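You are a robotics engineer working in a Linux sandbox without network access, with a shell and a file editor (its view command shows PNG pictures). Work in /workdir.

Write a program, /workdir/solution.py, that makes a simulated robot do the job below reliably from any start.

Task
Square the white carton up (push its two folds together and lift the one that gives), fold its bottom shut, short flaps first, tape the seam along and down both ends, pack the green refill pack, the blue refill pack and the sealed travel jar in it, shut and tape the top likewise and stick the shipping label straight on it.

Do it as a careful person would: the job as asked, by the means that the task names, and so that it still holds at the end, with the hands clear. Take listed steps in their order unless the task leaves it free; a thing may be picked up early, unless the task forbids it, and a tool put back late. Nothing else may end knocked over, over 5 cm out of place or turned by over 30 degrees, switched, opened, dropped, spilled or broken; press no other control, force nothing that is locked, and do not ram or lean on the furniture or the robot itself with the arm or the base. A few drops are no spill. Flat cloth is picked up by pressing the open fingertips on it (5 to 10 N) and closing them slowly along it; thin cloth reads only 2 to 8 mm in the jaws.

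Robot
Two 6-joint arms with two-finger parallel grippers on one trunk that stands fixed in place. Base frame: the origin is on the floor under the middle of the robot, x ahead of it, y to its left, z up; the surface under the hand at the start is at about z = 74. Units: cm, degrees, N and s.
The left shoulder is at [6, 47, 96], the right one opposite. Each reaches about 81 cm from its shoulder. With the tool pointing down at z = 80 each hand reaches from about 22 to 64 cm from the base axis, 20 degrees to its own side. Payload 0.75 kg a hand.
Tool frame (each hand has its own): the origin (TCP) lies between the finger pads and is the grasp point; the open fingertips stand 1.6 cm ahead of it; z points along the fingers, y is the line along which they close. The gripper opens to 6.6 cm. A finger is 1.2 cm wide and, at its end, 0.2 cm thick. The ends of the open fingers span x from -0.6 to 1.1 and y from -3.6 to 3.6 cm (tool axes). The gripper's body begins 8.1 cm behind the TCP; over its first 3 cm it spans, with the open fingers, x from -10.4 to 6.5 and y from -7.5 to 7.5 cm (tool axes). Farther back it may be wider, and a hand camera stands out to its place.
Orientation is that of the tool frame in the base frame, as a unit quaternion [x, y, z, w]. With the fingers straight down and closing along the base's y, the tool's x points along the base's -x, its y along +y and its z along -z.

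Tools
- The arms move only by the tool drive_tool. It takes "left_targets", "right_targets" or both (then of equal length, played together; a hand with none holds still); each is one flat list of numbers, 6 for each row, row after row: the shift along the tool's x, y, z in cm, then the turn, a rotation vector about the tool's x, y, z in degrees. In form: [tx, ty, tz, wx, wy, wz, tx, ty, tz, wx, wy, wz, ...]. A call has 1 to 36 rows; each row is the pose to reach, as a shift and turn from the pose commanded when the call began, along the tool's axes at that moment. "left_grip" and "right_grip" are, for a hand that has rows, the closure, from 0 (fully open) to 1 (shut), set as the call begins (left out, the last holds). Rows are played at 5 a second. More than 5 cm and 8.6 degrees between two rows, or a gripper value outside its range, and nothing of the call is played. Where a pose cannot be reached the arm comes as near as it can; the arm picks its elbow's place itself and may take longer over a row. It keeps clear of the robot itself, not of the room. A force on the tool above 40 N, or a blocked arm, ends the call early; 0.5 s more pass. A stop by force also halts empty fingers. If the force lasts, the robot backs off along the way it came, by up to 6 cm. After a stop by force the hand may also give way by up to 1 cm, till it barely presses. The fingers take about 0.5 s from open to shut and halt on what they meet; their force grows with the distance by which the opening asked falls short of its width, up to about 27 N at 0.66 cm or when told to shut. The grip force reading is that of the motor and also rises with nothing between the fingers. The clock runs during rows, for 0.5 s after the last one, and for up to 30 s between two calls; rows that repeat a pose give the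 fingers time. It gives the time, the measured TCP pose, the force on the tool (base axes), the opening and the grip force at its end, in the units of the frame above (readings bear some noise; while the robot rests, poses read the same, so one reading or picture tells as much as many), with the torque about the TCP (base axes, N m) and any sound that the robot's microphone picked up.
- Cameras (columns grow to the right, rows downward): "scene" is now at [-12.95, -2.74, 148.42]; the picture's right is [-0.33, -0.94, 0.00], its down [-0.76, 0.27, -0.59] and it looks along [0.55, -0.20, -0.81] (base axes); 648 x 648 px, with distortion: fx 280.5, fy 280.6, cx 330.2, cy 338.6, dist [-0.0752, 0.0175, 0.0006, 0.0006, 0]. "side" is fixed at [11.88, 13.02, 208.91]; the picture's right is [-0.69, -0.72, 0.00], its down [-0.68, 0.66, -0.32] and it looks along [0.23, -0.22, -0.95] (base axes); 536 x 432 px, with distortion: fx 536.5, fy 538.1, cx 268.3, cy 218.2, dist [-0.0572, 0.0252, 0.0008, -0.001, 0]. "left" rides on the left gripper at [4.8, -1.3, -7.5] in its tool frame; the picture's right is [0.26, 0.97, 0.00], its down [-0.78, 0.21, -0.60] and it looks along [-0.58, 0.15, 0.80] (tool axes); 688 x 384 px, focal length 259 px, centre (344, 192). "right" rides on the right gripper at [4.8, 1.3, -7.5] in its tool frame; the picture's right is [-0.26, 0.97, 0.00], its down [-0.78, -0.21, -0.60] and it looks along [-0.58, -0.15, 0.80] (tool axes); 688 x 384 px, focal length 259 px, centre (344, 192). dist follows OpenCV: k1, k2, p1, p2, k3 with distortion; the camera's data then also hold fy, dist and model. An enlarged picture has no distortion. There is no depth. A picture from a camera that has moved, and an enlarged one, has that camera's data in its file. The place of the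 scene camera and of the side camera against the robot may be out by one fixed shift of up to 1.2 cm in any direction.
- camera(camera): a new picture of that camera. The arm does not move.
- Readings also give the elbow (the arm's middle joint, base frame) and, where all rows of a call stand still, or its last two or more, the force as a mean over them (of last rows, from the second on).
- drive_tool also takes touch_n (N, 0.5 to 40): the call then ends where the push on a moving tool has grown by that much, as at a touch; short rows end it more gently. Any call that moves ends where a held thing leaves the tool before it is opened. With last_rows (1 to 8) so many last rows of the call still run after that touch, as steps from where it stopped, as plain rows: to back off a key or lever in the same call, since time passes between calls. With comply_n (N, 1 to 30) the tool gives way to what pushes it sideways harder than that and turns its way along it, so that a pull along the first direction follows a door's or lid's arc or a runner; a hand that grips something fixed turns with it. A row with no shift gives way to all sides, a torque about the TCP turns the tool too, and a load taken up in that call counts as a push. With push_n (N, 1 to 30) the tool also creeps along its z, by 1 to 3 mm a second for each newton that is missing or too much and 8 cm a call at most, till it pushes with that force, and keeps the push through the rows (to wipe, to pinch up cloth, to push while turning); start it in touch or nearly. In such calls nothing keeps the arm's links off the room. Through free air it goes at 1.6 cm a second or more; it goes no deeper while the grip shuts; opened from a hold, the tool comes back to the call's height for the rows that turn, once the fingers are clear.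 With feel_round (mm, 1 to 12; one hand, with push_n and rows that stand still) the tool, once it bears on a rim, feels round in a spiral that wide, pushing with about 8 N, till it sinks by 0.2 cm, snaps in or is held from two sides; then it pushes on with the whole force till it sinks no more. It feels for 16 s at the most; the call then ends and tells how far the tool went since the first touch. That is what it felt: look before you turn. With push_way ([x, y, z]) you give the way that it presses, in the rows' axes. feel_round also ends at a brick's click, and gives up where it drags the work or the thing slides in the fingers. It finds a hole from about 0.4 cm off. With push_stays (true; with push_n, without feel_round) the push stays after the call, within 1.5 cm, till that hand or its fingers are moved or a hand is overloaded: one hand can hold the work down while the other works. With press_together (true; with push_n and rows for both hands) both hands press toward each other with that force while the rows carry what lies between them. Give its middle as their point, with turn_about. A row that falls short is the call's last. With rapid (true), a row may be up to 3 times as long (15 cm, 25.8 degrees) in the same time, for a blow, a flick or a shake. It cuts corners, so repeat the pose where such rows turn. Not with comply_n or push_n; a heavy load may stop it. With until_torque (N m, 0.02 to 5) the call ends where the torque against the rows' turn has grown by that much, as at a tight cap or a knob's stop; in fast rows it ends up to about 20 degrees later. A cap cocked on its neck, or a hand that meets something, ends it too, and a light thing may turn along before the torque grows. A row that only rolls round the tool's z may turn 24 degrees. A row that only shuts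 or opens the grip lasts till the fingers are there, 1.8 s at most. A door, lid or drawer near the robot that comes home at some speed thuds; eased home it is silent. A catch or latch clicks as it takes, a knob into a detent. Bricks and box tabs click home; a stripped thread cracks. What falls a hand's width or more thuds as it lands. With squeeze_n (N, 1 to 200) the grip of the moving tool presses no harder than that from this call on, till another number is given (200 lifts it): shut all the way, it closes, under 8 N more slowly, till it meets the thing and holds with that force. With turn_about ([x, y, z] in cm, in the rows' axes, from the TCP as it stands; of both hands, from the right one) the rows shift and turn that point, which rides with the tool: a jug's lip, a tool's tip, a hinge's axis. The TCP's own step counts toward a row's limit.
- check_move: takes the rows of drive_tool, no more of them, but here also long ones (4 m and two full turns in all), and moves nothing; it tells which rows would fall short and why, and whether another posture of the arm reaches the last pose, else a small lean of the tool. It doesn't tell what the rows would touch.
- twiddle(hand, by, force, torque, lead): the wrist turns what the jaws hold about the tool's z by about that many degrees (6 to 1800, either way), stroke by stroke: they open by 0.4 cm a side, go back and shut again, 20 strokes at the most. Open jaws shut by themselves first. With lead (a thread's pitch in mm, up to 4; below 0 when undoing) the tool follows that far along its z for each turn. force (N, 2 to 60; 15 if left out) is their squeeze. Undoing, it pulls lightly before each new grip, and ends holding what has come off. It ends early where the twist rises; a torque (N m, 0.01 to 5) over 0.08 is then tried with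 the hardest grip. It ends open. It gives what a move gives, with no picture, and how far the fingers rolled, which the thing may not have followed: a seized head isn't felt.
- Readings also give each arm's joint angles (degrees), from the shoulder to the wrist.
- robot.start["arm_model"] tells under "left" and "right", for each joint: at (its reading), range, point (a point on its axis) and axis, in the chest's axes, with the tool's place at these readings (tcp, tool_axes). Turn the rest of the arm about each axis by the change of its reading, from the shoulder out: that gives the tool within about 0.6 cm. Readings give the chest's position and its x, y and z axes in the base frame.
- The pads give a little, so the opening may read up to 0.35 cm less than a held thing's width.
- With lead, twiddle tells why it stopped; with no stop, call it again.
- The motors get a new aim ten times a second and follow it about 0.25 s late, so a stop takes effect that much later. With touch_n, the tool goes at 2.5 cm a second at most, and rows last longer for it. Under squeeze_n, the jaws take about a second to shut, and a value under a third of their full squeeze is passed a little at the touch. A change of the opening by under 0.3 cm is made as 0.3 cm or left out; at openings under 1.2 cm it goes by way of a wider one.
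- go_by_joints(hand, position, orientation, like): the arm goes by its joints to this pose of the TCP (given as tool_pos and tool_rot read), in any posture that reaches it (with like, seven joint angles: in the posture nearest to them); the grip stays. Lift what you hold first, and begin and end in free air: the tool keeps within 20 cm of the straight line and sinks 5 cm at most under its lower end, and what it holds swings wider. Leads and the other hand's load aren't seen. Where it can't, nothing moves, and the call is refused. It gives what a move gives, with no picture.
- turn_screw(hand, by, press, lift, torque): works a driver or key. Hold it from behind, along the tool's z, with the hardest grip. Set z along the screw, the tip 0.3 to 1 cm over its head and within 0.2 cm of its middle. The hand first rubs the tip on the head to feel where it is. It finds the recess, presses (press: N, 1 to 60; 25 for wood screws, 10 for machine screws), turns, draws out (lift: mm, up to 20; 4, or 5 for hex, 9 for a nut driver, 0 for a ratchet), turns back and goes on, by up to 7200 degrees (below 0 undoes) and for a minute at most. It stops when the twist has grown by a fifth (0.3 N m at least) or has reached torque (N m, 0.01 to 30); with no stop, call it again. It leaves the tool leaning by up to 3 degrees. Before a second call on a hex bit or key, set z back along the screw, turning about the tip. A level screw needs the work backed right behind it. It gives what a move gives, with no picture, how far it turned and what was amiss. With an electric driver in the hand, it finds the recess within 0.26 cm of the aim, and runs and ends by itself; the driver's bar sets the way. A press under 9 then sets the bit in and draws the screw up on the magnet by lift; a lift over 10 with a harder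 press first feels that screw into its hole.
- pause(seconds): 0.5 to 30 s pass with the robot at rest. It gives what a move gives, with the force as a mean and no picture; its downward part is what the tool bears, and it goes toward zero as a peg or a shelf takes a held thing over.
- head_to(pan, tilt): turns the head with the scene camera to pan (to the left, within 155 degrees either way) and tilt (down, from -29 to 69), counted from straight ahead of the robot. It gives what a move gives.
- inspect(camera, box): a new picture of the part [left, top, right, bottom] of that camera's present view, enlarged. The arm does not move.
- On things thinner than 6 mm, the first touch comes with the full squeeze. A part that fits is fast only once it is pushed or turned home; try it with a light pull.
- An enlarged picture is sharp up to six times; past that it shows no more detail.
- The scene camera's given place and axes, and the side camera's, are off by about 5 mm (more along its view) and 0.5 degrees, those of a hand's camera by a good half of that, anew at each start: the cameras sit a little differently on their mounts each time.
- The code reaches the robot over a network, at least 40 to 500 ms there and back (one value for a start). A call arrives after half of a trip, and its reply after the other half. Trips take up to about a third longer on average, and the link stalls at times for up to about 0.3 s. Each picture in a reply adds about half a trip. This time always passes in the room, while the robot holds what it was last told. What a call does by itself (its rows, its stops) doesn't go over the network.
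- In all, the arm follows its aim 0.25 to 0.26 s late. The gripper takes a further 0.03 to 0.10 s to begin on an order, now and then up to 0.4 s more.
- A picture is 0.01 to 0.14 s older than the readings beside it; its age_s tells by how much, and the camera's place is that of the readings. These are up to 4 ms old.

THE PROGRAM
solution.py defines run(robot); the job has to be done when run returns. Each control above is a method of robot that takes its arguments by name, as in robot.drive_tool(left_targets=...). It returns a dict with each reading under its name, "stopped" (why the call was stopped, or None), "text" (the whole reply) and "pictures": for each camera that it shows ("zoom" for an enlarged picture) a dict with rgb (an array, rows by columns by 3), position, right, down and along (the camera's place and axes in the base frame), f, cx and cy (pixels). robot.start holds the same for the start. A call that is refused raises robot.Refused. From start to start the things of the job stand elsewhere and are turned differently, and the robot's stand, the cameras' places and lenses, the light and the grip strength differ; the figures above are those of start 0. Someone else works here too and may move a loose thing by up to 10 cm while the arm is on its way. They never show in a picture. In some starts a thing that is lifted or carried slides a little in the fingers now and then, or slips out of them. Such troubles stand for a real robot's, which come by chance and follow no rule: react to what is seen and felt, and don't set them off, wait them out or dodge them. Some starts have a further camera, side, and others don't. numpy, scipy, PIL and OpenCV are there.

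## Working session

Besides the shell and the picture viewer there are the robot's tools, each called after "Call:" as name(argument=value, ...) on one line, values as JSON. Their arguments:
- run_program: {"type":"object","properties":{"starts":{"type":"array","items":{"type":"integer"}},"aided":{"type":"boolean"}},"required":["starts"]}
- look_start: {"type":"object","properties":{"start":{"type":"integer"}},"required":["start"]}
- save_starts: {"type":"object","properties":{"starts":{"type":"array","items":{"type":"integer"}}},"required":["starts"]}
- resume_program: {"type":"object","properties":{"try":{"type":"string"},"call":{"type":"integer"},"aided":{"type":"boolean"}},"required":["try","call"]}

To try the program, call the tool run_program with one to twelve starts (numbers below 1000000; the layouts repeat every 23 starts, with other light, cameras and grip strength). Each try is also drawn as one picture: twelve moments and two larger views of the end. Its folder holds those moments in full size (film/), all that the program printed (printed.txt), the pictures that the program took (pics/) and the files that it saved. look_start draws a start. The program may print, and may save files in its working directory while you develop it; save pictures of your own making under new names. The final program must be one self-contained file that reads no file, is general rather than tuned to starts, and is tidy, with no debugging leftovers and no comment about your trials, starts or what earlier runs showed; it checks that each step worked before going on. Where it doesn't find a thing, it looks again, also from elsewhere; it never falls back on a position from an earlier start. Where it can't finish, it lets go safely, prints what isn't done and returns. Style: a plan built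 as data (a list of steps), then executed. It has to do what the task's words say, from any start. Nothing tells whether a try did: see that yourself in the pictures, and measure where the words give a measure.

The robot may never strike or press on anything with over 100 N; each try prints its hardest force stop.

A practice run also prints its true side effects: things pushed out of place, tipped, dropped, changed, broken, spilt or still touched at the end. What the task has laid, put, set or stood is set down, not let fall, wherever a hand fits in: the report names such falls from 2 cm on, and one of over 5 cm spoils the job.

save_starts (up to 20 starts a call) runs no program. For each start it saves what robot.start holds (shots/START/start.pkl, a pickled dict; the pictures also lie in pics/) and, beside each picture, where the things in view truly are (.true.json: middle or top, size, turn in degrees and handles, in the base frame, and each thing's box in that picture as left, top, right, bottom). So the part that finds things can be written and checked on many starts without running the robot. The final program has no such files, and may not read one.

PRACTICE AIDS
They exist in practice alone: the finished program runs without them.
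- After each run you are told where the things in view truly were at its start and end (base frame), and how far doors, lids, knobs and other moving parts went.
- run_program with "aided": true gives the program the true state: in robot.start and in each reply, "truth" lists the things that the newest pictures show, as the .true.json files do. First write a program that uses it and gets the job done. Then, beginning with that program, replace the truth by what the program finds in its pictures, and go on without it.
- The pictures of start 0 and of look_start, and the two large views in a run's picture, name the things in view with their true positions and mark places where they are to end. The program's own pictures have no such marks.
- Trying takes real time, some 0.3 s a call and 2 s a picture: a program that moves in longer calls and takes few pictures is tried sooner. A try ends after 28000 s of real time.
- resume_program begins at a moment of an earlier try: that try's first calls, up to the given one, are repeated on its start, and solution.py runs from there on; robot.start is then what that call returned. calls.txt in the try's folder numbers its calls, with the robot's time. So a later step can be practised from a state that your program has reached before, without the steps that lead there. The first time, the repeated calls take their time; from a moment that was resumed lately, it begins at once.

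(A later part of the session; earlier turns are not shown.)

```bash
cd /workdir; sed -n 1,300p src/f_job.py
```

```text
# ---------------------------------------------------------------- the job

class Job(Sight):
    """The steps of the job. `flat` is the frame of the lying carton, in the middle of the wall that it
    lies on; `top` is that of the standing one, in the middle of its upper end. In both, x runs along the
    long walls to the robot's right, y away from the robot and z up."""

    def __init__(self, robot):
        super().__init__(robot)
        self.left, self.right = self.driver.arms

    # ---- choosing places

    def clearance(self, poses, balls, skip=()):
        """The gap between a thing made of balls, at each pose, and the other things."""
        balls = placed(np.asarray(poses), balls)
        return np.min([box_gap(box, balls).min(-1) for box in [PLATFORM, *self.driver.boxes(skip)]], 0)

    def footing(self, poses, points):
        """How far inside the table's front edge these points of a thing stay."""
        return carry(np.asarray(poses), points)[..., 0].min(-1) - self.edge

    def station(self, places, merit, moves, wish, now=None):
        """The place at which the arms have room for all moves, [(arm, ways)], as near as can be to a wish.

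        merit(places) is the room that the carton itself has. If the place `now` is nearly as good, it is kept.
        """
        def rated(places, floor):
            rating = merit(places)
            for arm, ways in moves:
                keep = rating > min(rating.max() - 6, floor)
                places, rating = places[keep], rating[keep]
                rating = np.minimum(rating, self.driver.merit(arm, places[:, None, None] @ np.asarray(ways), ['carton']).max(1))
            return places, np.minimum(rating, 2.5)

        places, rating = rated(places, -1)
        away = norm(spot(places) - spot(wish)) + 0.2 * norm(turn_of(inverse(wish) @ places))
        best = np.argmax(rating - 0.04 * away)
        self.margin = rating[best]
        if now is not None and (rated(now[None], -1)[1][0] > min(rating[best] - 0.8, 1.2)
                                or strides(now, places[best], 1.6, 5) < 1):
            return now
        return places[best]

    def grid(self, z, ys, yaws):
        return np.array([level(x, y, z, yaw) for x, y, yaw in product(self.edge + np.arange(4, 21, 1.5), ys, yaws)])

    def clear_away(self, arm, up=6):
        """Lift a hand off what it touches, and park it."""
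        self.driver.nudge(arm, up * Z)
        self.driver.park(arm)

    def press(self, arm, force, toward=0 * Z):
        """Press down, and go on doing so while the other hand works; `toward` is in the carton's axes."""
        self.driver.nudge(arm, self.top[:3, :3] @ toward, step=0.3, rest=8, push_stays=True, **arm.pushing(-Z, force))

    # ---- getting to know the place

    def survey(self):
        driver, calibration = self.driver, self.calibration
        driver.blocks = {'unseen': [(shift(45, -15, 78), vec(40, 70, 6.5)), (shift(78, -20, 87), vec(20, 40, 14))]}
        for arm in driver.arms:
            driver.park(arm, OPEN)
        backdrop = self.eye.look(vec(50, -12, TABLE), 55)
        for arm in driver.arms:
            lags = []
            for pose in calibration.poses(arm, backdrop, 8):
                driver.travel(arm, pose)
                calibration.sight(arm)
                lags.append(arm.joints(arm.read) - arm.joints(arm.sent))
            arm.sag[1:3] = np.mean(lags, 0)[1:3]
            driver.park(arm)
        calibration.solve()
        if len(calibration.sightings) < 16 or np.median(norm(calibration.misses(calibration.errors))) > 0.2:
            raise Trouble('the fingertips were not seen well enough')
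        self.see_all()
        for arm in driver.arms:
            ways = [[tool((x, y, TABLE + z), -Z, Y) for z in (5, -1)]
                    for x in self.edge + np.arange(6, 25, 2) for y in np.arange(-30 + 35 * (arm is self.left), 40, 3)]
            above, below = driver.choose(arm, ways, gap=0)
            driver.travel(arm, above, 0)
            driver.line(arm, shift(-3 * Z) @ above)
            if not driver.line(arm, shift(-1.5 * Z) @ below, step=0.3, touch_n=8):
                if abs(carry(arm.pose, TIP)[2] - TABLE) < 1:
                    calibration.touches.append((arm, arm.read))
            self.clear_away(arm)
        calibration.solve()
        self.see_all()

    # ---- the goods

    def take(self, arm, name, grasp):
        """Pick one of the goods up; tells whether it is in the hand."""
        driver = self.driver
        driver.travel(arm, shift(8 * Z) @ self.goods[name] @ grasp, OPEN)
        if not self.see_item_from(arm, name):
            return False
        pose = self.goods[name] @ grasp
        driver.line(arm, [shift(5 * Z) @ pose, shift(2.2 * Z) @ pose], step=1.5)
        driver.settle(arm, shift(2.2 * Z) @ pose)
        driver.nudge(arm, -2.4 * Z, step=1)
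        held = abs(driver.grip(arm, 0) - 2 * GOODS[name][1] + 0.15) < 0.5
        if held:
            del driver.blocks[name]
            self.hold = inverse(arm.pose) @ self.goods[name]
            arm.load = placed(self.hold, box_balls(GOODS[name]))
        driver.line(arm, shift(4 * Z) @ arm.aim, None if held else OPEN, step=1)
        return held

    def move_item(self, arm, name, spots):
        """Set one of the goods down on the first of these spots that suits the arm."""
        driver, start = self.driver, self.goods[name]
        grasps = holds(name)
        merit = driver.merit(arm, np.stack(np.broadcast_arrays(start @ grasps, spots[:, None] @ grasps), 2), [name])
        merit = np.minimum(merit, self.clearance(spots, box_balls(GOODS[name]), [name])[:, None] - 2)
        for k, g in zip(*np.unravel_index(np.argsort(-np.minimum(merit, 2.4).round(), None, 'stable'), merit.shape)):
            if merit[k, g] < 0:
                return False
            if arm.passes(shift(6 * Z) @ start @ grasps[g], shift(6 * Z) @ spots[k] @ grasps[g]):
                break
        if self.take(arm, name, grasps[g]):
            goal = spots[k] @ inverse(self.hold)
            driver.travel(arm, shift(3 * Z) @ goal, upright=True, step=3)
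            driver.line(arm, shift(-0.7 * Z) @ goal, step=0.6)
            driver.grip(arm, OPEN)
            arm.load = arm.load[:0]
            self.set_item(name, spots[k])
            driver.nudge(arm, 9 * Z)
            if self.see_item_from(arm, name):
                return True
        driver.park(arm)
        self.see_item(name)
        return True

    def spots(self, name, ys, yaws, depth=60):
        xs = np.arange(depth, self.edge + 7.5, -2.5)
        return np.array([level(x, y, TABLE + GOODS[name][2], yaw) for y, x, yaw in product(ys, xs, yaws)])

    def clear_goods(self):
        """Stand the goods at the left, out of the way of the carton and the left hand."""
        for _ in range(8):
            waiting = [name for name, pose in self.goods.items()
                       if carry(pose, corners(GOODS[name]))[:, 1].min() < (23 if name == 'jar' else 16)]
            waiting.sort(key=lambda name: -self.goods[name][1, 3])
            if not waiting:
                return self.driver.park(self.left)
            if not any(self.move_item(self.left, name, self.spots(name, range(38, 27 if name == 'jar' else 19, -4), (0, 180)))
                       for name in waiting):
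                self.driver.park(self.left)
                self.move_item(self.right, waiting[0], self.spots(waiting[0], (8, 5, 2, -1), range(0, 360, 45), 45))
                self.driver.park(self.right)
        raise Trouble('the goods could not be moved out of the way')

    # ---- squaring the carton up

    def squaring_place(self):
        def merit(places):
            return np.minimum(self.clearance(places, tube_balls((2, 45, 90, 115, 135)), ['carton']),
                              self.footing(places, [(-END, -2, 0), (28, -2, 0)]))

        return self.station(self.grid(TABLE, np.arange(-30, -3), [heading(self.flat)]), merit, [
            (self.left, STOP), (self.right, [[at_fold(27.5, 0.8), at_fold(13, 15)]]),
            (self.right, either([astride_fold(a) for a in (30, 90, 135)])), (self.right, either([DRAG])),
            (self.right, either([LIP, LIP @ shift(0, 0, -5)]))], self.flat, self.flat)

    def drag_flat(self):
        """Draw the flat carton to where both hands reach its folds."""
        driver, arm = self.driver, self.right
        for _ in range(5):
            self.see_lying()
            start, goal = self.flat, self.squaring_place()
            if goal is start:
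                return
            vias = between(start, goal, 0.5), shift((spot(goal) - spot(start)) * X) @ start
            ways = [[between(a, b, s) for a, b in ((start, via), (via, goal)) for s in np.linspace(0, 1, 5)] for via in vias]
            way = np.array(max(ways, key=lambda way: min(2, self.clearance(way[2:], tube_balls([2]), ['carton']).min())))
            way = driver.choose(arm, either(way @ DRAG), ['carton'])
            driver.travel(arm, shift(5 * Z) @ way[0], OPEN)
            if not self.see_lying():
                driver.line(arm, way[0], step=0.8)
                driver.line(arm, way, step=1, push_n=7)
                driver.settle(arm, way[-1], 0.5, X + Y, push_n=7)
                driver.nudge(arm, 8 * Z)
                self.flat = goal
        raise Trouble('the flat carton could not be drawn into reach')

    def feel_table(self, arm, pose):
        """Touch the table at this pose; tells by how much the hand stands higher than it should there."""
        self.driver.line(arm, shift(1.2 * Z) @ pose, step=1.5)
        self.driver.line(arm, shift(-1.4 * Z) @ pose, step=0.3, touch_n=7)
        return np.clip(arm.pose[2, 3] - pose[2, 3], -0.5, 0.5)

    def open_folds(self, height):
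        """Push the two folds together and lift the right one, which the fingertips meet at this height."""
        driver, left, right = self.driver, self.left, self.right
        stop, back = driver.choose(left, self.flat @ STOP, ['carton'], 0)
        driver.travel(left, back, 0)
        driver.travel(right, self.flat @ at_fold(28, 4), 0)
        if self.see_lying((6, 6, 15)):
            return
        stop = shift(0, 0, self.feel_table(left, stop)) @ stop
        driver.nudge(left, 2.6 * self.flat[:3, 0], step=0.6)
        flat = self.flat @ shift(0, 0, self.feel_table(right, self.flat @ at_fold(27.5, 0.6)))
        driver.settle(right, flat @ at_fold(27.2, height), 0.1, Z)
        flat = shift(spot(right.lag) * Z) @ flat
        way = flat @ [at_fold(x, z) for x, z in ((27, height), (23.5, height), (22.5, 4.5), (22, 6), (21, 10))]
        driver.line(right, way[1:], step=0.5)
        if norm(carry(right.pose, TIP) - carry(left.pose, TIP)) < 36.6:
            arc = flat @ [at_fold(9.3 + 15 * cos(a), 15 * sin(a)) for a in (40, 55, 70, 82)]
            driver.line(right, arc, step=0.8, touch_n=22)
            driver.line(right, [*arc[-2::-1], flat @ at_fold(26, 8), flat @ at_fold(30, 9)], step=1.5)
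            self.shear = 25
        else:
            driver.line(right, [way[2], flat @ at_fold(25, 2), flat @ at_fold(28.5, 2)], step=0.8)
        self.see_lying((4, 4, 10), 24)

    def bend_over(self):
        """Push the walls on as far as they go, pressing down on them to keep the carton from sliding."""
        driver, left, right = self.driver, self.left, self.right
        flat, first = self.flat, self.shear
        keys = flat @ [astride_fold(a) for a in (first, 90, 135)]
        roll = inverse(keys[0]) @ driver.choose(right, either(keys), ['carton'])[0]

        def arc(angles, above):
            return flat @ shift(-1.2, 0, above) @ [astride_fold(a) for a in angles] @ roll

        driver.travel(right, flat @ shift(2.5, 0, 4.5) @ astride_fold(first) @ roll, OPEN)
        driver.line(right, flat @ shift(1.5, 0, 0.3) @ astride_fold(first) @ roll, step=1)
        driver.line(right, arc(np.linspace(first, max(first, 84), 6), 0.3), step=0.8)
        driver.line(right, right.aim, rest=6, push_stays=True, **right.pushing(-Z, 10))
        if carry(left.pose, TIP)[2] < TABLE + 3:
            driver.line(left, shift(3 * Z - 5 * flat[:3, 0]) @ left.aim)
            driver.park(left)
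        way = arc(np.linspace(max(first, 84), 135, 6), 0)
        driver.line(right, shift(spot(right.aim) - spot(way[0])) @ way[1:], step=0.6, rest=8, **right.pushing(-Z, 10))
        driver.line(right, [*arc((125, 110, 95), 1.5), *arc([85], 7)], step=1)
        self.shear = 85
        self.see_lying((6, 6, 25), 50)

    def square_up(self):
        """Open the flat carton, and bend its walls so far past the square that they spring back to it."""
        for height in (0.8, 0.95, 0.65, 0.8, 1.05, 0.7, 0.8, 0.9):
            if self.shear < 15:
                self.open_folds(height)
            if self.shear >= 15:
                self.bend_over()
            if self.shear > 76:
                return
        raise Trouble('the carton does not stay square')

    def stand_up(self):
        """Take the upper bottom flap and stand the carton on its top flaps."""
        driver, arm = self.driver, self.right
        middle = self.flat @ shift(SIDE * cos(self.shear), 0, SIDE + CARD / 2)
        lip = inverse(middle) @ self.flat @ shift(2 * SIDE * cos(self.shear), 0, 0) @ LIP
        upright = shift(-WALL * Z) @ spin(X, -90)
        goal = self.closing_place(ON_FLAPS, [(arm, either([shift(z * Z) @ upright @ lip for z in (0, 7)]))])
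        end = goal @ upright
        way = driver.choose(arm, either([middle @ lip, shift(12 * Z) @ middle @ lip,
                                         shift(10 * Z) @ between(middle, end, 0.5) @ lip, shift(6 * Z) @ end @ lip]), ['carton'])
        driver.travel(arm, way[0] @ shift(0, 0, -6), 5.5)
        driver.line(arm, way[0], step=1.5)
        if not 0.05 < driver.grip(arm, 0) < 0.8:
            raise Trouble('the flap was missed')
        del driver.blocks['carton']
        driver.line(arm, way[1:], step=1.5, turn=5, rest=3)
        self.top, self.flaps = goal, np.zeros(4)
        driver.nudge(arm, -6.3 * Z, step=0.7)
        driver.grip(arm, 4.5)
        driver.line(arm, arm.aim @ shift(0, 0, -7))
        self.see_standing()

    # ---- folding an end shut

    def standing_place(self, z, moves, y, now=None):
        def merit(places):
            return np.minimum(self.clearance(places, box_balls((END, SIDE, 13.6), (0, 0, -6)), ['carton']) - 1,
                              self.footing(places, corners((END, SIDE, 0))) + 1)

        places = self.grid(z, np.arange(-22, 7, 1.5), range(-120, -59, 5))
        return self.station(places, merit, moves, level(self.edge + 11, y, z, -90), now)

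    def closing_place(self, z, moves=(), now=None):
        taping = [[gun_at(*key) @ gun_hold(PITCH) for key in TAPING]]
        return self.standing_place(z, [
            (self.left, SEAM[:, [0, -1]]), (self.right, taping),
            (self.left, NEAR_FLAP[:, [0, -1]]),
            (self.left, short_flap(-1)[:, [0, -1]]), (self.right, short_flap(1)[:, [0, -1]]),
            (self.right, far_flap(self.spread)[:, [0, -1]]), (self.left, LEFT_STOP[:, [0, -1]]), *moves], -13, now)

    def fold_short_flaps(self):
        """Fold each against the other hand and pinch it to its wall; so held, the carton is set right."""
        driver, left, right = self.driver, self.left, self.right
        goal = self.closing_place(self.top[2, 3])
        for _ in range(5):
            ways = {}
            for arm, flare in zip(driver.arms, FLAP * np.maximum(-sin(self.flaps), 0)):
                own = short_flap(-arm.side, flare)
                ways[arm] = driver.choose(arm, np.hstack([self.top @ own, goal @ own[:, [-1, -2, 0]]]), ['carton'])
                driver.travel(arm, ways[arm][0], OPEN)
```

```bash
cd /workdir; sed -n 300,600p src/f_job.py
```

```text
                driver.travel(arm, ways[arm][0], OPEN)
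            if self.see_standing(give=(12, 12, 0, 0)):
                continue
            driver.line(left, [ways[left][1], self.top @ shift(1.2, 0, -4.5) @ inverse(self.top) @ ways[left][1]], step=1.2)
            for arm in right, left:
                driver.line(arm, ways[arm][1:7], step=0.9)
                driver.line(arm, ways[arm][7], 0.3, step=0.9, rest=5)
            driver.lines({arm: shift(0.8 * Z) @ way[7:9] for arm, way in ways.items()}, step=1, turn=3)
            driver.lines({arm: arm.lag @ way[8] for arm, way in ways.items()}, step=1, rest=3)
            driver.lines({arm: [way[9], shift(13 * Z) @ way[9]] for arm, way in ways.items()},
                         dict.fromkeys(ways, OPEN), step=1.5)
            self.flaps[:2], self.shear, self.top = 100, 90, goal
            self.see_standing((8, 8, 25), (90, 90, 15, 0))
            if self.flaps[:2].min() > 89:
                return
        raise Trouble('the short flaps do not stay shut')

    def fold_long_flaps(self):
        """Fold each against the other hand; then the left one lies across the seam and holds both."""
        driver, left, right = self.driver, self.left, self.right
        far = driver.choose(right, self.top @ far_flap(self.spread), ['carton'])
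        driver.travel(left, self.top @ NEAR_FLAP[0, 0], 0)
        driver.travel(right, far[0], OPEN)
        stop = self.top @ NEAR_STOP[np.r_[[0] * (len(far) - 6), 0:5]]
        driver.lines({left: stop, right: far[1:]}, step=0.9)
        self.press(right, 12, -0.6 * Y)
        driver.line(left, self.top @ NEAR_FLAP[0, 0])
        self.flaps[3] = 88
        self.see_standing((4, 4, 15), (0, 0, 20, 60))
        for _ in range(3):
            near = self.top @ NEAR_FLAP[0]
            driver.line(left, near[:2])
            driver.line(left, near[2:], step=0.4)
            driver.line(left, [near[3], self.top @ SEAM[0, 0]], step=1.5)
            self.flaps[2] = 35
            self.see_standing((4, 4, 15), (0, 0, 40, 0))
            if self.flaps[2] > 25:
                break
            driver.line(left, [shift(6 * Z) @ near[2], shift(5 * Z) @ near[0]])
        seam = self.top @ SEAM[0]
        driver.line(left, seam[0])
        driver.settle(left, seam[0], 0.3)
        driver.line(left, left.lag @ seam[1:], step=0.8)
        self.press(left, 16)
        driver.nudge(right, 10 * Z + 3 * self.top[:3, 0])
        self.flaps[2] = 88
        self.set_standing(self.top)
        driver.park(right)
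        self.see_standing((3, 3, 10), (0, 0, 0, 0))
        _, across, height = carry(inverse(self.top) @ left.pose, TIP)
        if across < 0.7 or abs(height - 0.5) > 1:
            raise Trouble('the long flaps are not shut')

    # ---- taping

    def grip_gun(self):
        driver, arm = self.driver, self.right
        for _ in range(5):
            self.see_gun()
            grips = np.array([gun_hold(tilt - 90) for tilt in (10, 25, 0, 35)])
            grip = inverse(self.gun) @ driver.choose(arm, np.array([shift(z * Z) @ self.gun @ grips for z in (0, 9)]).swapaxes(0, 1), ['gun'])[0]
            driver.travel(arm, shift(9 * Z) @ self.gun @ grip, 5)
            if self.see_gun_from(arm):
                driver.line(arm, [shift(z * Z) @ self.gun @ grip for z in (6, 3.5)], step=1.5)
                driver.settle(arm, shift(3.5 * Z) @ self.gun @ grip)
                driver.nudge(arm, -2.6 * Z, step=1)
                if abs(driver.grip(arm, 0) - 2.2) < 0.5:
                    return
                driver.line(arm, shift(7 * Z) @ arm.aim, 5)
            driver.park(arm)
        raise Trouble('the tape gun could not be gripped')

    def airing_place(self):
        """Where the gun can hang, nose down, while the hand swings about its handle."""
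        places = np.array([level(x, y, z, yaw) @ spin(Y, 90) @ shift(-GUN_GRIP)
                           for x, y, z, yaw in product(range(30, 55, 4), range(-62, -25, 4), (106, 110, 115), (0, -20, 20))])
        merit = self.driver.merit(self.right, places[:, None] @ [gun_hold(pitch) for pitch in (-5, 20, 40, 60)], ['gun'])
        merit = np.minimum(merit, self.clearance(places, GUN_BALLS, ['gun']) - 5)
        return places[np.argmax(np.minimum(merit, 3) - 0.02 * norm(spot(places) - spot(self.gun)))]

    def take_gun(self):
        """Lift the gun till it hangs, and swing the hand on round to the side of its steel plate."""
        driver, arm = self.driver, self.right
        self.grip_gun()
        del driver.blocks['gun']
        place = self.airing_place()
        start, end = arm.aim, place @ gun_hold(20)
        driver.line(arm, [shift(9 * Z) @ start, shift(0, 0, 103 - between(start, end, 0.5)[2, 3]) @ between(start, end, 0.5), end], step=1.5, turn=4)
        driver.line(arm, [place @ gun_hold(pitch) for pitch in (35, PITCH + 28)], turn=4, rest=3)
        driver.line(arm, place @ gun_hold(PITCH), turn=4, rest=3)
        self.set_hold(inverse(shift(-1, 0, 0.5) @ gun_hold(PITCH)))

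    def gun_way(self, *keys):
        """The hand's poses for these places and leans of the gun."""
        return self.top @ [gun_at(*key) for key in keys] @ inverse(self.hold)

    def gun_miss(self, key):
        """How far the roller is from where it should be, in the carton's axes."""
        return vec(key[0], 0, key[1]) - spot(inverse(self.top) @ self.right.pose @ self.hold)

    def lead_gun(self, keys, free, **options):
        """Lead the roller through these keys, making up for the arm's lag along the `free` axes."""
        for key in keys:
            self.driver.line(self.right, shift(self.top[:3, :3] @ self.trim) @ self.gun_way(key), **{'step': 0.7, 'turn': 3, **options})
            self.trim += np.clip(self.gun_miss(key), -1.2, 1.2) * free

    def see_roller(self):
        """Where the roller is, in the carton's axes; the next keys are counted from there."""
        self.see_held_gun(0.4)
        aimed, roller = spot(inverse(self.top) @ [self.right.aim, self.right.pose] @ self.hold)
        self.trim = aimed - roller
        return roller

    def reach_wall(self):
        driver, right = self.driver, self.right
        driver.travel(right, self.gun_way((19, 4, 35))[0], upright=True, step=3, turn=5)
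        driver.line(right, right.aim, rest=2)
        self.see_held_gun(1.5)
        driver.line(right, self.gun_way((14, 15, 38), (-9, 15.5, 40), (-15.5, 9, 35), (-16, 2, 26), (-15, -3, 17)),
                    step=2.5, turn=4, rest=3)
        self.see_roller()
        self.lead_gun([(-14.5, -6.5, 14), (-14, -6.5, 14), (-13.5, -6.5, 14)], X + Y + Z, step=1.5, rest=2)

    def tape_left_wall(self):
        """Lean the roller on the wall, as hard as the gun bears in the jaws, and roll up it onto the top."""
        self.lead_gun([(-11, -6.5, 12), (-9, -6.5, 9), (-8, -6.5, 7), (-7, -6.5, 5)], Y)
        self.lead_gun([(-7, z, lean) for z, lean in ((-5.5, 6), (-4, 9), (-2.5, 13), (-1, 17), (0, 18))], Y + Z, step=0.5)
        self.unloaded, trim = self.hold, self.trim
        for z in (0.8, 1.3, 1.7, 2.1, 2.5):
            self.hold, self.trim = self.unloaded, trim
            self.lead_gun([(-7, z, 18)], Y, step=0.25, rest=3)
            if self.see_roller()[0] > -9.6:
                return self.press(self.right, 11, 0.7 * X)
        raise Trouble('the roller does not get onto the carton')

    def tape_top(self):
        driver, left, right = self.driver, self.left, self.right
        driver.line(left, [shift(7 * Z) @ left.aim, self.top @ shift(0, -6, 1) @ NEAR_FLAP[0, 0]], step=1.5)
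        for end in 2, 10.2:
            start = self.see_roller()[0]
            for x in np.linspace(start, end, 2 + int(abs(end - start) / 2))[1:]:
                self.trim[2] = spot(right.aim @ self.hold)[2] - self.top[2, 3] - 1.3
                self.lead_gun([(x, 1.3, np.interp(x, (-8, 2, 3), (20, 26, 32)))], X + Y, rest=2, **right.pushing(-Z, 11))
                if abs(self.gun_miss((x, 1.3))[2]) > 2.5:
                    raise Trouble('the roller has left the carton')
        self.say(x)

    def tape_right_wall(self):
        """Roll down the wall against the left hand, and tip the blade onto the tape."""
        driver, left, right = self.driver, self.left, self.right
        self.see_standing((3, 3, 10), (0, 0, 0, 0))
        stop = driver.choose(left, self.top @ LEFT_STOP, ['carton'])
        driver.travel(left, stop[0], OPEN)
        driver.settle(left, stop[0], 0.3)
        driver.line(left, left.lag @ stop[1:], step=0.8)
        self.press(left, 12, 0.5 * X)
        self.set_hold(self.unloaded)
        self.trim *= Y
        self.lead_gun([(12.7, 1.7, 45)], Y)
        self.see_roller()
        self.lead_gun([(14, 0.5, 60), (14, -0.8, 68)], X + Y + Z)
        self.see_roller()
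        self.lead_gun([(13.3, -0.8, 68), (11.8, -0.8, 68)], Y + Z)
        driver.line(right, right.aim, rest=8, **right.pushing(-self.top[:3, 0], 8))
        self.see_roller()
        for z, lean in (-1, 64), (-2.5, 62), (-4, 60), (-5.5, 58), (-5.5, 52), (-5.5, 47), (-5.5, 42), (-5.5, 37):
            self.trim[0] = spot(inverse(self.top) @ right.aim @ self.hold)[0] - 13
            driver.heard = ''
            self.lead_gun([(13, z, lean)], Y + Z, step=0.5, rest=2, **right.pushing(-self.top[:3, 0], 8))
            if 'snap' in driver.heard and lean < 55:
                break
        self.say((z, lean))
        self.trim *= Y + Z
        self.lead_gun([(16, -5.5, 45), (20, -2, 35)], Y)
        driver.line(left, [shift(-1.5 * self.top[:3, 0] + 3 * Z) @ left.aim, stop[0]])
        driver.park(left)

    def put_gun_back(self):
        """Set its nose on the table and lay it down, while it turns in the jaws."""
        driver, arm = self.driver, self.right
        self.see_held_gun(0.4)
        hand, home = inverse(self.hold), self.gun
        pitch = atan(hand[2, 2], hand[0, 2])
        way = driver.choose(arm, [[home @ spin(Y, rise, (1.4, 0, -GUN_HEIGHT)) @ shift(spot(hand) - GUN_GRIP) @ gun_hold(p)
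                                   for rise, p in zip(np.linspace(66, 0, 7), np.linspace(pitch, tilt - 90, 7))]
                                  for tilt in (20, 10, 30)], ['gun'])
        driver.travel(arm, shift(5 * Z) @ way[0], upright=True, step=3, turn=5)
        arm.load = arm.load[:0]
        driver.line(arm, [*way[:-1], shift(0.4 * Z) @ way[-1]], step=1, turn=4, rest=3)
        driver.grip(arm, 5.5)
        driver.nudge(arm, 9 * Z)
        self.set_gun(home)
        driver.park(arm)
        self.see_gun()
        if strides(home, self.gun, 4, 20) > 1:
            raise Trouble('the tape gun is not back in its place')

    # ---- packing

    def turn_over(self):
        """Take the carton by its end walls between both hands, and roll it onto its bottom where it can be packed."""
        driver = self.driver
        goal = self.standing_place(ON_BOTTOM, [
            (self.left, [[packed(name, end, z) @ packing_holds(name)[0] for name, end, z in (
                ('blue pack', -1, 0), ('blue pack', -1, 12), ('jar', 0, 22), ('blue pack', 1, 0))]]),
            (self.left, NEAR_PINCH), (self.right, FLARE[:, [0, -1]]),
            *[(arm, shift(0, 0, ON_FLAPS - ON_BOTTOM) @ end_press(-arm.side, 1)[:, -2:]) for arm in driver.arms]], -3)
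        for _ in range(4):
            self.see_standing(give=(0, 0, 0, 0))
            tops = [between(self.top, shift(0, 0, ON_FLAPS - ON_BOTTOM) @ goal, share) for share in (0, 0, 0, 0.3, 0.7, 1, 1, 1)]
            options = [{arm: tops @ end_press(-arm.side, way) for arm in driver.arms} for way in (1, -1)]
            option = max(options, key=lambda option: min(driver.merit(arm, ways, ['carton'], 4).max() for arm, ways in option.items()))
            ways = {arm: driver.choose(arm, ways, ['carton'], 4) for arm, ways in option.items()}
            for arm, way in ways.items():
                driver.travel(arm, way[0], 4)
                driver.settle(arm, way[0], 0.3)
            if not self.see_standing(give=(0, 0, 0, 0)):
                break
        driver.lines({arm: way[1] for arm, way in ways.items()}, step=0.8, rest=3)
        driver.lines({arm: way[2:-1] for arm, way in ways.items()}, step=1, turn=5, rest=3)
        driver.lines({arm: way[-1] for arm, way in ways.items()}, step=0.8)
        self.flaps = np.zeros(4)
        self.set_standing(goal)
        for arm in driver.arms:
            self.clear_away(arm)
        self.see_standing(give=(20, 20, 30, 30))

    def spread_flap(self):
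        """Bend the far flap outward, to make room for the hand's camera."""
        driver, left, right = self.driver, self.left, self.right
        for _ in range(5):
            pinch, flare = self.top @ NEAR_PINCH[0], self.top @ FLARE[0]
            driver.travel(left, pinch[0], 5)
            driver.travel(right, flare[0], 0)
            if self.see_standing(give=(0, 0, 0, 0)):
                continue
            driver.line(left, pinch[1], step=1.5)
            driver.grip(left, 0)
            driver.line(right, flare[1:], step=0.8, rest=3)
            driver.line(right, [flare[3], shift(5 * Z) @ flare[2]])
            driver.line(left, [pinch[1], pinch[0]], 5, step=1.2)
            self.flaps[3] = -30
            self.set_standing(self.top)
            for arm in right, left:
                driver.park(arm)
            self.see_standing(give=(0, 0, 20, 35))
            if self.spread:
                return
        raise Trouble('the far flap does not stay spread')

    def pack(self, name, end):
        """Set one of the goods down in the carton, at its left (-1) or right (1) end or in its middle (0)."""
        driver, arm = self.driver, self.left
        grasps = packing_holds(name)
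        for _ in range(5):
            ways = [[shift(z * Z) @ self.goods[name] @ grasp for z in (0, 8)] + [self.top @ packed(name, end, 12) @ grasps[0]]
                    for grasp in grasps]
            grasp = inverse(self.goods[name]) @ driver.choose(arm, ways, [name, 'carton'])[0]
            if self.take(arm, name, grasp):
                break
            driver.park(arm)
            self.see_item(name)
        else:
            raise Trouble(f'the {name} could not be picked up')
        place = packed(name, end) @ grasps[0] @ inverse(grasp) @ inverse(self.hold)
        for _ in range(4):
            driver.travel(arm, self.top @ shift(4 * min(end, 0), 0, 22) @ place, upright=True, step=3)
            if not self.see_standing(give=(0, 0, 0, 0)):
                break
        for z in 17, 6, 2:
            driver.line(arm, arm.lag @ shift(z * Z) @ self.top @ place, step=1.2)
            driver.settle(arm, shift(z * Z) @ self.top @ place, 0.25, X + Y)
        driver.nudge(arm, -3 * Z, step=0.5)
        driver.grip(arm, OPEN)
        arm.load = arm.load[:0]
        driver.line(arm, [shift(z * Z) @ self.top @ place for z in (4, 14)], step=1.5)
        driver.line(arm, self.top @ [shift(4 * min(end, 0), 0, 19) @ place, PEEK])
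        self.found = self.see_packed(name, level(7 * end, 1.5, GOODS[name][2] - 11.6, heading(place @ self.hold)))
        self.peek(name)
```

```bash
cd /workdir; cat dev/aid.py dev/e57.py dev/dry.py dev/see.py dev/draw.py; cat res.sh dry.sh; cat tmp/t2.py
```

```text
import pickle,base64,time,json,io,zlib
from PIL import Image
np.set_printoptions(precision=1,suppress=True,linewidth=170)
class Count:
    def __init__(s,r,n=0): s._r=r; s.n=n; s.start=r.start; s.Refused=r.Refused; s.T={}; s.time=r.start['time']; s.note(r.start)
    def note(s,r):
        s.time=r.get('time',s.time); s.fresh=r.get('truth') or []
        for t in s.fresh: s.T[t['name'].replace('white carton ','')]=dict(t,time=s.time)
    def __getattr__(s,k):
        f=getattr(s._r,k)
        def g(**kw):
            s.n+=1; r=f(**kw); s.note(r)
            ex=[l for l in r.get('text','').split('\n') if 'heard' in l or 'reach' in l]
            if (r.get('stopped') and 'as was asked' not in r['stopped']) or ex: print('   [%d %s]'%(s.n,k),(r.get('stopped') or '').replace('the force on the tool passed its limit','F').replace('stopped in ','')[:70],[e[:110] for e in ex])
            if 0: print('   push',[(h[0],r[h+'_contact_force']) for h in('left','right') if h+'_targets' in kw],[l[:200] for l in r['text'].split('\n') if 'push' in l])
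            return r
        return g
def P(T): return '(%.1f %.1f %.1f y%.0f)'%(*spot(T),heading(T))
def rep(j,tag,*arms):
    for a in arms or j.driver.arms: print('  ',tag,a.name[0],'tip',carry(a.pose,TIP),'err',spot(a.pose)-spot(a.aim),'F',a.force,'w',a.gap,'ease %.1f'%a.ease(a.pose))
def truth(j):
    r=j.driver.robot; T={}; j.packs={}
    for c in('scene','side'):
        try: r.camera(camera=c)
        except Exception: continue
        for t in r.fresh:
            T[t['name'].replace('white carton ','')]=t
            if t['name']=='refill pack': j.packs[tuple(t['centre'])]=t
    return T
def snap(j,name,point=None,half=22):
    if point is None: point=spot(j.top) if hasattr(j,'top') else carry(j.flat,(6,0,5))
    v=j.eye.look(point,half); j.k=getattr(j,'k',0)+1; n='v%03d_%s'%(j.k,name); Image.fromarray(np.asarray(v.picture['rgb'])).save(n+'.png')
    meta=dict(pic={k:x for k,x in v.picture.items() if k!='rgb'},fix=j.eye.fix,truth=j.driver.robot.fresh,arms=[(a.name,a.pose,a.gap,a.load) for a in j.driver.arms],state={k:x for k,x in j.__dict__.items() if k in('flat','top','shear','gun','goods','edge','hold')},blocks=j.driver.blocks)
    pickle.dump(meta,open(n+'.pkl','wb')); return v
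def angles(T): return ' '.join('%s=%d'%(''.join(x[0] for x in n.split()),t['now']) for n,t in sorted(T.items()) if 'now' in t)
def tube(T):
    """centre, u along front wall, v toward top flaps, shear"""
    g=lambda n:np.array(T[n]['centre']) if n in T else None
    w=[n for n in('left wall','right wall','back wall') if n in T]
    th=T[w[0]]['now'] if w[0]!='back wall' else 180-T[w[0]]['now']; v=-unit(T[w[0]]['axis'])
    n=[n for n in T if n.endswith('flap') and n.startswith(('front','back'))][0]
    u=unit(T[n]['axis'])*(1 if n.startswith('front')==('top' in n) else -1); e=u*cos(th)+np.cross(u,v)*sin(th)
    M=[c+d for c,d in((g('white carton'),e*7.5+np.cross(u,v)*.175),(g('back wall'),-e*7.5-np.cross(u,v)*.175)) if c is not None]
    if not M: M=[c+d for c,d in((g('left wall'),u*END),(g('right wall'),-u*END)) if c is not None]
    return np.mean(M,0),u,v,th
def true_gun(j,T):
    t=T['blue tape gun']; H=np.array(t['handles'][0]); d=unit(np.array(t['centre'])-H)
    y0=j.right.pose[:3,1] if len(j.right.load) or t['tilt']>3 else np.cross(Z,d); y0=unit(y0-d*(d@y0)); best=None
    for y1 in(y0,-y0):
      for ph in np.arange(-15,15.1,0.25):
        y=spin(d,ph)[:3,:3]@y1; a=d*cos(10.5)-y*sin(10.5); bb=y*cos(10.5)+d*sin(10.5); n=np.cross(a,bb)
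        e=wrap(atan(a[1],a[0])-t['yaw'])**2*(a[0]**2+a[1]**2)+(np.degrees(np.arccos(np.clip(n[2],-1,1)))-t['tilt'])**2+0.003*ph*ph+(50 if bb[1]<0 else 0)
        if best is None or e<best[0]: best=(e,a,bb,n)
    e,a,bb,n=best; return frame(H+a*23.15-bb*3.8,n,bb)
def tcar(j):
    T=truth(j)
    try:
        M,u,v,th=tube(T); return M,u,v,th,T
    except Exception: return None,None,None,None,T
LOG=[]
_play=Driver.play
def play(d,paths,*a,**k):
    r=_play(d,paths,*a,**k)
    for arm in paths:
        if not arm.adrift: LOG.append((arm.name,arm.sent,arm.read,arm.force,np.array(d.reply[arm.name+'_ft_torque']),len(arm.load)))
    if getattr(d,'loud',0): print('     [%d]'%d.robot.n,*['%s tip %s err %s F %s w %.1f'%(a.name[0],carry(inverse(d.ref())@a.pose,TIP),(spot(a.pose)-spot(a.aim))@d.ref()[:3,:3],a.force@d.ref()[:3,:3],a.gap) for a in paths],'' if r else 'STOP')
    return r
Driver.play=play
def loud(j,on=1): j.driver.loud=on; Driver.ref=lambda d:j.top if hasattr(j,'top') else j.flat
class Aided(Job):
    def see_item_from(j,arm,name):
        old=j.goods[name]; r=Job.see_item_from(j,arm,name); print('   v%d hand'%j.keep('hand'),name,P(old),'->',P(j.goods[name]),'q %.2f'%j.quality); return r
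    def features(j,*a,**k):
        f=Job.features(j,*a,**k); j.lastview=f.view; return f
    def keep(j,name,T=None):
        v=j.lastview; j.k=getattr(j,'k',0)+1; n='v%03d_%s'%(j.k,name); Image.fromarray(np.asarray(v.picture['rgb'])).save(n+'.png')
        meta=dict(pic={k:x for k,x in v.picture.items() if k!='rgb'},fix=j.eye.fix,truth=T,arms=[(a.name,a.pose,a.gap,a.load) for a in j.driver.arms],state={k:x for k,x in j.__dict__.items() if isinstance(x,(np.ndarray,float,int,dict))},blocks=j.driver.blocks)
        pickle.dump(meta,open(n+'.pkl','wb')); return j.k
    def see_all(j):
        Job.see_all(j); print('edge %.1f'%j.edge,'gun',P(j.gun),'label',P(j.label),[P(g) for g in j.goods.values()])
    def see_item(j,name,*a):
        old=j.goods[name]; m=Job.see_item(j,name,*a)
        if m and not a: print('   moved',name,P(old),P(j.goods[name]))
        return m
    def see_lying(j,*a):
        try: return Job.see_lying(j,*a)
        finally:
            M,u,v,th,T=tcar(j); k=j.keep('lying',T); s=''
            if M is not None: C=M-u*7.5*cos(th); s='true (%.1f %.1f y%.0f) z %.1f sh %.0f'%(C[0],C[1],atan(u[1],u[0]),M[2],th)
            print('   v%d lying'%k,P(j.flat),'sh %.0f q %.2f'%(j.shear,j.quality),s)
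    def see_standing(j,*a,**kw):
        try: return Job.see_standing(j,*a,**kw)
        finally:
            M,u,v,th,T=tcar(j); k=j.keep('top',T); s=''
            if M is not None:
                up=v*np.sign(v[2]); u=u*np.sign(u@j.top[:3,0]); O=M+up*WALL; e='bottom' if v[2]<0 else 'top'
                s='true (%.1f %.1f y%.0f) z %.1f tilt %.0f sh %.0f '%(O[0],O[1],atan(u[1],u[0]),O[2],np.degrees(np.arccos(min(1,up[2]))),th)+angles({n:t for n,t in T.items() if e in n})
            print('   v%d top'%k,P(j.top),'sh %.0f'%j.shear,j.flaps.round(),'q %.2f'%j.quality,s)
def gunrep(j,T,G=None):
    if 'blue tape gun' not in T: return None,'gun unseen'
    G=true_gun(j,T); h=inverse(G)@j.right.pose; g=inverse(j.top)@G
    return G,'grip %s pitch %.0f off %.1f %.1f | roller %s lean %.0f tilt %.1f yaw %.1f'%(spot(h),atan(h[2,2],h[0,2]),np.degrees(np.arcsin(h[0,1])),np.degrees(np.arcsin(h[2,1])),spot(g),atan(-g[0,0],-g[2,0]),np.degrees(np.arcsin(g[2,2])),np.degrees(np.arcsin(g[0,2])))
def shot(j,name,half=22):
    T=truth(j); G,s=gunrep(j,T); j.lastview=j.eye.look(carry(G,(-4,0,0)) if G is not None else spot(j.top),half); j.truegun=G if G is not None else np.eye(4); print('   v%d'%j.keep(name,T),name,s+boxrep(j,T))
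Aided.shot=shot
def _sgf(j,arm):
    old=j.gun; r=Job.see_gun_from(j,arm); k=j.keep('hand'); T=truth(j); print('   v%d hand gun'%k,P(old),'->',P(j.gun),'q %.2f'%j.quality,'true',P(true_gun(j,T)) if 'blue tape gun' in T else ''); return r
Aided.see_gun_from=_sgf
def _shg(j,*a):
    try: Job.see_held_gun(j,*a)
    finally:
        T=truth(j); G,s=gunrep(j,T); j.truegun=G if G is not None else np.eye(4); g=j.right.pose@j.hold; h=inverse(j.hold)
        print('   v%d held'%j.keep('held',T),'q %.2f'%j.quality,'err',(spot(g)-spot(j.truegun))@j.top[:3,:3],s)
Aided.see_held_gun=_shg
def boxrep(j,T):
    try: M,u,v,th=tube(T)
    except Exception: return ''
    up=v*np.sign(v[2]); u=u*np.sign(u@j.top[:3,0]); O=carry(inverse(j.top),M+up*WALL); e='bottom' if v[2]<0 else 'top'
    return ' || box %s y%.0f t%.0f '%(O,wrap(atan(u[1],u[0])-heading(j.top)),np.degrees(np.arccos(min(1,up[2]))))+angles({n:t for n,t in T.items() if e in n and n[0] in 'fb'})
def say(j,k):
    T=truth(j); print(np.round(k,1) if not isinstance(k,str) else k,'fk',spot(inverse(j.top)@j.right.pose@j.hold),gunrep(j,T)[1][5:].replace(' tilt',' t').replace(' yaw',' y')+boxrep(j,T),j.driver.reply['right_ft_torque'][0])
Aided.say=say
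def items(j,T=None):
    T=truth(j); out=[]
    for t in list(j.packs.values())+[T[n] for n in T if 'jar' in n]:
        c=carry(inverse(j.top),t['centre'])
        if abs(c[0])<16 and abs(c[1])<12: out.append('%s y%.0f t%.0f'%(c,wrap(t['yaw']-heading(j.top),180),t.get('tilt',0)))
    return ' | '.join(sorted(set(out)))+boxrep(j,T)
def peek(j,name): print('   v%d'%j.keep('peek'),name,'q %.2f'%j.quality,j.found is not None and P(j.found),'true',items(j))
Aided.peek=peek
def mark(j,i):
    r=j.driver.robot; keep=j.calibration.sightings,j.eye.whole; j.driver.robot=j.eye.robot=None; j.calibration.sightings=[]
    w=j.eye.whole=View(dict(j.eye.whole.picture,rgb=np.zeros((648,648,3),np.uint8)),j.eye.fix); reply=j.driver.reply; j.driver.reply={k:x for k,x in reply.items() if k not in('pictures','truth')}
    own=lambda o:{k:x for k,x in o.__dict__.items() if k not in('driver','eye','calibration','left','right','arms','whole','robot','sightings','touches') and not isinstance(x,(View,Arm))}
    st=dict(n=r.n,i=i,job=own(j),driver=own(j.driver),left=own(j.left),right=own(j.right),eye=own(j.eye),pic={k:x for k,x in w.picture.items() if k!='rgb'})
    pickle.dump(st,open('mark_%s.pkl'%i,'wb')); j.driver.robot=j.eye.robot=r; j.calibration.sightings,j.eye.whole=keep; j.driver.reply=reply
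def begin(robot,cls):
    if 'RESUME' not in globals(): return cls(Count(robot)),0
    st=pickle.loads(base64.b64decode(RESUME)); r=Count(robot,st['n']); j=cls.__new__(cls); j.__dict__.update(st['job'])
    d=j.driver=Driver.__new__(Driver); d.__dict__.update(st['driver']); d.robot=r; d.left,d.right=d.arms=j.left,j.right=Arm('left'),Arm('right'); j.left.__dict__.update(st['left']); j.right.__dict__.update(st['right'])
    e=j.eye=Eye.__new__(Eye); e.__dict__.update(st['eye']); e.robot=r; e.whole=View(dict(st['pic'],rgb=np.zeros((648,648,3),np.uint8)),e.fix); j.calibration=Calibration(d,e)
    d.blocks={n:b if isinstance(b,list) else [b] for n,b in d.blocks.items()}
    if 'gun' in d.blocks: j.set_gun(j.gun)
    if 'sag' not in st['left']: j.left.sag=j.right.sag=vec(0,.55,.35,0,0,0)
    return j,st['i']
def run(robot):
    j,i0=begin(robot,Aided); loud(j,0)
    for i,(name,*args) in list(enumerate(STEPS))[i0:]:
        t0=time.process_time(); loud(j,name in globals().get('LOUD',()))
        try: (getattr(j,name) if hasattr(j,name) else lambda *a:globals()[name](j,*a))(*args)
        except Trouble as e: print('TROUBLE',name,e); rep(j,'at'); snap(j,'trouble',half=30); return
        pickle.dump(LOG,open('log.pkl','wb')); mark(j,i+1); print('#%d %s done: call %d t=%.0f cpu %.0f margin %.1f'%(i+1,name,j.driver.robot.n,j.driver.robot.time,time.process_time()-t0,getattr(j,'margin',0)))
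STEPS=[('x',)]*27+[('look',),('pick',),('carry_',)]
def lab(j,tag,frame_=None,half=12):
    T=truth(j); t=T.get('shipping label'); F=j.left.pose
    print('  ',tag,'w %.2f'%j.left.gap,'tip',carry(F,TIP),t and (t['centre'],t['size'],t['yaw'],t['tilt'],t['foot_top_z']),t and carry(inverse(F),t['centre'])); snap(j,tag,carry(F,(0,0,5)),half)
def label_hold(p,x=-4.2): return tool((x,0,0),(cos(p),0,-sin(p)),Z)
def look(j):
    d,arm=j.driver,j.left
    d.travel(arm,d.choose(arm,either([j.label@tool((-2,0,9),-Z,Y)]))[0],OPEN)
    new,q=j.locate(j.features(spot(j.label),hand=arm),LABEL_MODEL,j.label,(2.5,2.5,8)); print(P(j.label),P(new),q); j.keep('hand'); j.set_label(new)
def pick(j):
    d,arm=j.driver,j.left
    way=d.choose(arm,either([j.label@label_hold(25,x) for x in (-9,-4.2)]),['label','feeder'],3); j.grasp=inverse(j.label)@way[1]
    d.travel(arm,way[0],3); d.settle(arm,way[0],0.15); d.line(arm,arm.lag@way[1],step=0.8); d.settle(arm,way[1],0.15); lab(j,'at')
    d.grip(arm,0); lab(j,'shut')
    for k,(x,z) in enumerate(((0.3,2),(0.8,4),(1.5,7),(1.5,12))):
        d.line(arm,j.label@shift(x,0,z)@j.grasp,step=0.6); lab(j,'up%d'%k)
def carry_(j):
    d,arm=j.driver,j.left; goal=j.top@shift(0,3.4,0)
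    d.travel(arm,shift(0,0,10)@goal@j.grasp,upright=True,step=2); lab(j,'over',half=16); j.lastview=j.eye.look_from(arm); j.keep('hand')
import glob,pickle,sys,time,traceback
src=''.join(open(f).read() for f in sorted(glob.glob('/workdir/src/[a-f]*.py'))); exec(compile(src,'/workdir/tmp/all.py','exec')); open('/workdir/tmp/all.py','w').write(src)
exec(open('/workdir/dev/draw.py').read())
np.set_printoptions(precision=1,suppress=True,linewidth=170)
def P(T): return '(%.1f %.1f %.1f y%.0f)'%(*spot(T),heading(T))
class Stub:
    def __init__(s,poses):
        s.p=dict(poses); s.w={'left':6.6,'right':6.6}; s.t=0; s.hold={'left':0,'right':0}; s.start=s.reply(); s.n=0
    def reply(s):
        r=dict(stopped=None,text='',time=s.t)
        for h,p in s.p.items():
            r[h+'_tool_pos']=spot(p); r[h+'_tool_rot']=Rotation.from_matrix(p[:3,:3]).as_quat(); r[h+'_width']=s.w[h]; r[h+'_contact_force']=[0,0,0]; r[h+'_joint angles']=[0]*7
        return r
    def drive_tool(s,**k):
        s.n+=1
        for h in s.p:
            if h+'_targets' in k:
                rows=np.reshape(k[h+'_targets'],(-1,6)); T=[np.eye(4)]+[screw(r[:3],r[3:]) for r in rows]
                assert len(rows)<=36
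                assert max(strides(a,b,5,8.6) for a,b in zip(T,T[1:]))<=1,'row too long'
                s.p[h]=s.p[h]@T[-1]; n=len(rows)
            if h+'_grip' in k: s.w[h]=max(6.6*(1-k[h+'_grip']),s.hold[h])
        s.t+=n*.2+.7; return s.reply()
    def go_by_joints(s,**k): return s.reply()
    def pause(s,**k): return s.reply()
def load(run,mark,cls):
    st=pickle.load(open(glob.glob('/workdir/runs/%s*/mark_%s.pkl'%(run,mark))[0],'rb')); j=cls.__new__(cls); j.__dict__.update(st['job'])
    d=j.driver=Driver.__new__(Driver); d.__dict__.update(st['driver']); d.left,d.right=d.arms=j.left,j.right=Arm('left'),Arm('right'); j.left.__dict__.update(st['left']); j.right.__dict__.update(st['right'])
    d.blocks={n:b if isinstance(b,list) else [b] for n,b in d.blocks.items()}
    if 'gun' in d.blocks: j.set_gun(j.gun)
    d.robot=Stub({a.name:a.sent for a in d.arms}); d.note(d.robot.start)
    e=j.eye=Eye.__new__(Eye); e.__dict__.update(st['eye']); e.whole=View(dict(st['pic'],rgb=np.zeros((648,648,3),np.uint8)),e.fix)
    return j
class Dry(Job):
    def see_item(j,*a): return False
    def see_item_from(j,*a): return True
    def see_gun(j,*a): return False
    def see_gun_from(j,*a): return True
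    def shot(j,*a): pass
    def say(j,*a): pass
    def peek(j,*a): pass
    def see_packed(j,name,place): return place
    def see_held_gun(j,*a): pass
    def grip_gun(j):
        j.driver.robot.hold['right']=2.2; Job.grip_gun(j)
    def see_lying(j,spread=None,give=0):
        j.set_lying(j.flat,j.shear); return False
    def see_standing(j,*a,**k): j.set_standing(j.top); return False
    def take(j,arm,name,grasp):
        j.driver.robot.hold[arm.name]=2*GOODS[name][1]-.15
        try: return Job.take(j,arm,name,grasp)
        finally: j.driver.robot.hold[arm.name]=0
    def stand_up(j):
        j.driver.robot.hold['right']=.3; Job.stand_up(j); j.driver.robot.hold['right']=0
sys.path.insert(0,'/workdir/dev'); import lay
def fresh(s,cls):
    T=lay.truth(s); st=pickle.load(open('/workdir/shots/%d/start.pkl'%s,'rb')); j=cls.__new__(cls)
    d=j.driver=Driver(Stub({'left':frame((22,52,108),-Z,Y),'right':frame((22,-70,108),-Z,Y)})); j.left,j.right=d.arms; j.goods={}; j.shear=2; j.flaps=np.zeros(4)
    for a in d.arms: a.adrift=False
    e=j.eye=Eye.__new__(Eye); e.fix=np.zeros(6); e.whole=View(st['pictures']['scene'],e.fix); e.look=lambda *a:e.whole; Sight.see_table(j)
    for n,t in zip(('green pack','blue pack'),[t for n,t in T.items() if n.startswith('refill')]): j.set_item(n,level(*t['centre'],t['yaw']))
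    j.set_item('jar',level(*T['sealed travel jar']['centre'],0)); t=T['shipping label']; j.set_label(level(*t['centre'],wrap(t['yaw']+90,180)))
    if 'white carton' not in T: t=T['white carton back wall'] if 'white carton back wall' in T else None; y=T['white carton inside']['yaw']; T['white carton']=dict(centre=vec(*T['white carton inside']['top'])+5.5*vec(cos(y+90),sin(y+90),0),yaw=y)
    t=T['white carton']; j.set_lying(level(*t['centre'][:2],74,t['yaw']),2)
    if 'blue tape gun' in T: t=T['blue tape gun']; j.gun=level(*t['handles'][0][:2],74+GUN_HEIGHT,t['yaw'])@shift(23.15,-3.8,0)
    else: j.gun=level(64,-64,76.9,0)
    j.set_gun(j.gun)
    far=carry(j.flat,[(-END,14,0),(26,14,0)]); d.blocks['leaflet']=[(shift(max(min(far[:,0].max()+1,62),j.edge+38)+15,far[:,1].mean(),87),vec(15,26,14))]
    return j
def dryrun(starts,steps,cls=Dry):
    for s in starts:
        j=fresh(s,cls); out='%2d e%.0f'%(s,j.edge); t0=time.time()
        for name,*a in steps:
            j.margin=None
            try: getattr(j,name)(*a)
            except Trouble as e: out+=' !!%s: %s'%(name,e); break
            if j.margin is not None: out+=' %s %s m%.1f'%(name[:5],P(j.top if hasattr(j,'top') else j.flat).replace(' 74.0','').replace(' 93.7','').replace(' 86.3',''),j.margin)
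        print(out,'t%.0f cpu%.0f'%(j.driver.robot.t,time.time()-t0),flush=True)
exec(open('/workdir/dev/dry.py').read())
from PIL import Image
def view(run,k):
    f=glob.glob('/workdir/runs/%s*/v%03d*.pkl'%(run,k))[0]; m=pickle.load(open(f,'rb')); v=View(dict(m['pic'],rgb=np.array(Image.open(f[:-3]+'png'))),m['fix']); v.meta=m; v.state=m['state']
    v.balls=[]
    for n,p,g,l in m['arms']: a=Arm(n); a.gap=g; a.load=l; v.balls.append(a.balls(p))
    v.balls=np.concatenate(v.balls); return v
def draw(view,model,im=None,k=1):
    im=np.array(view.picture['rgb']) if im is None else im
    for p,m in zip(view.pixel(model[:,:3]),model):
        if m[6]==EDGE: cv2.circle(im,np.int32(p*k*8).tolist(),10,(255,0,0),-1,shift=3)
        elif m[7]>0: cv2.circle(im,np.int32(p*k*8).tolist(),8,(0,255,255),-1,shift=3)
    return im
def sheet(ims,cols,size,out='/workdir/tmp/m.png'):
    ims=[cv2.resize(i,(size,size*i.shape[0]//i.shape[1]),interpolation=cv2.INTER_AREA) for i in ims]; ims+=[ims[0]*0]*(-len(ims)%cols)
    cv2.imwrite(out,np.vstack([np.hstack(ims[i:i+cols]) for i in range(0,len(ims),cols)])[...,::-1])
#!/bin/bash
# res.sh run mark [offset]: embed a saved state
python3 - "$1" "$2" "${3:-0}" <<'P'
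import sys,base64,pickle,glob
f=glob.glob('/workdir/runs/%s*/mark_%s.pkl'%(sys.argv[1],sys.argv[2]))[0]; d=pickle.load(open(f,'rb')); d['n']+=int(sys.argv[3])
open('/workdir/solution.py','a').write('\nRESUME=%r\n'%base64.b64encode(pickle.dumps(d)).decode()); print(f.split('/')[-2],'call',d['n'])
P
#!/bin/bash
export OMP_NUM_THREADS=1 OPENBLAS_NUM_THREADS=1; python3 ${1:-tmp/t.py} 0 > tmp/o0 2>&1 & python3 ${1:-tmp/t.py} 1 > tmp/o1 2>&1; wait
if grep -q Traceback tmp/o0 tmp/o1; then grep -A30 Traceback tmp/o0 tmp/o1 -h | grep -v '\^\^' | tail -12 | cut -c1-200; fi; cat tmp/o0 tmp/o1 | grep '^ \?[0-9]' | sort -n | cut -c1-${2:-200}
exec(open('/workdir/dev/dry.py').read())
def why(j,arm,ways,skip=()):
    ways=np.array(ways); d=j.driver
    for w in ways.reshape(-1,*ways.shape[-3:]):
        b=arm.balls(w,OPEN); g={n:box_gap(x,b).min() for n,x in [*[('body%d'%k,(x[0],x[1]+1.5)) for k,x in enumerate(BODY)],*[(n+'.'*k,x) for n,xs in d.blocks.items() if n not in skip for k,x in enumerate(xs)]] if n not in skip}; g['table']=(b[...,6:,2]-b[...,6:,3]).min()-74; n=min(g,key=g.get)
        print('  ease',arm.ease(w),'q5',arm.joints(w)[:,4].round(),'q6',arm.joints(w)[:,5].round(),'r',norm(arm.wrist(w)).round(),n,'%.1f'%g[n])
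```

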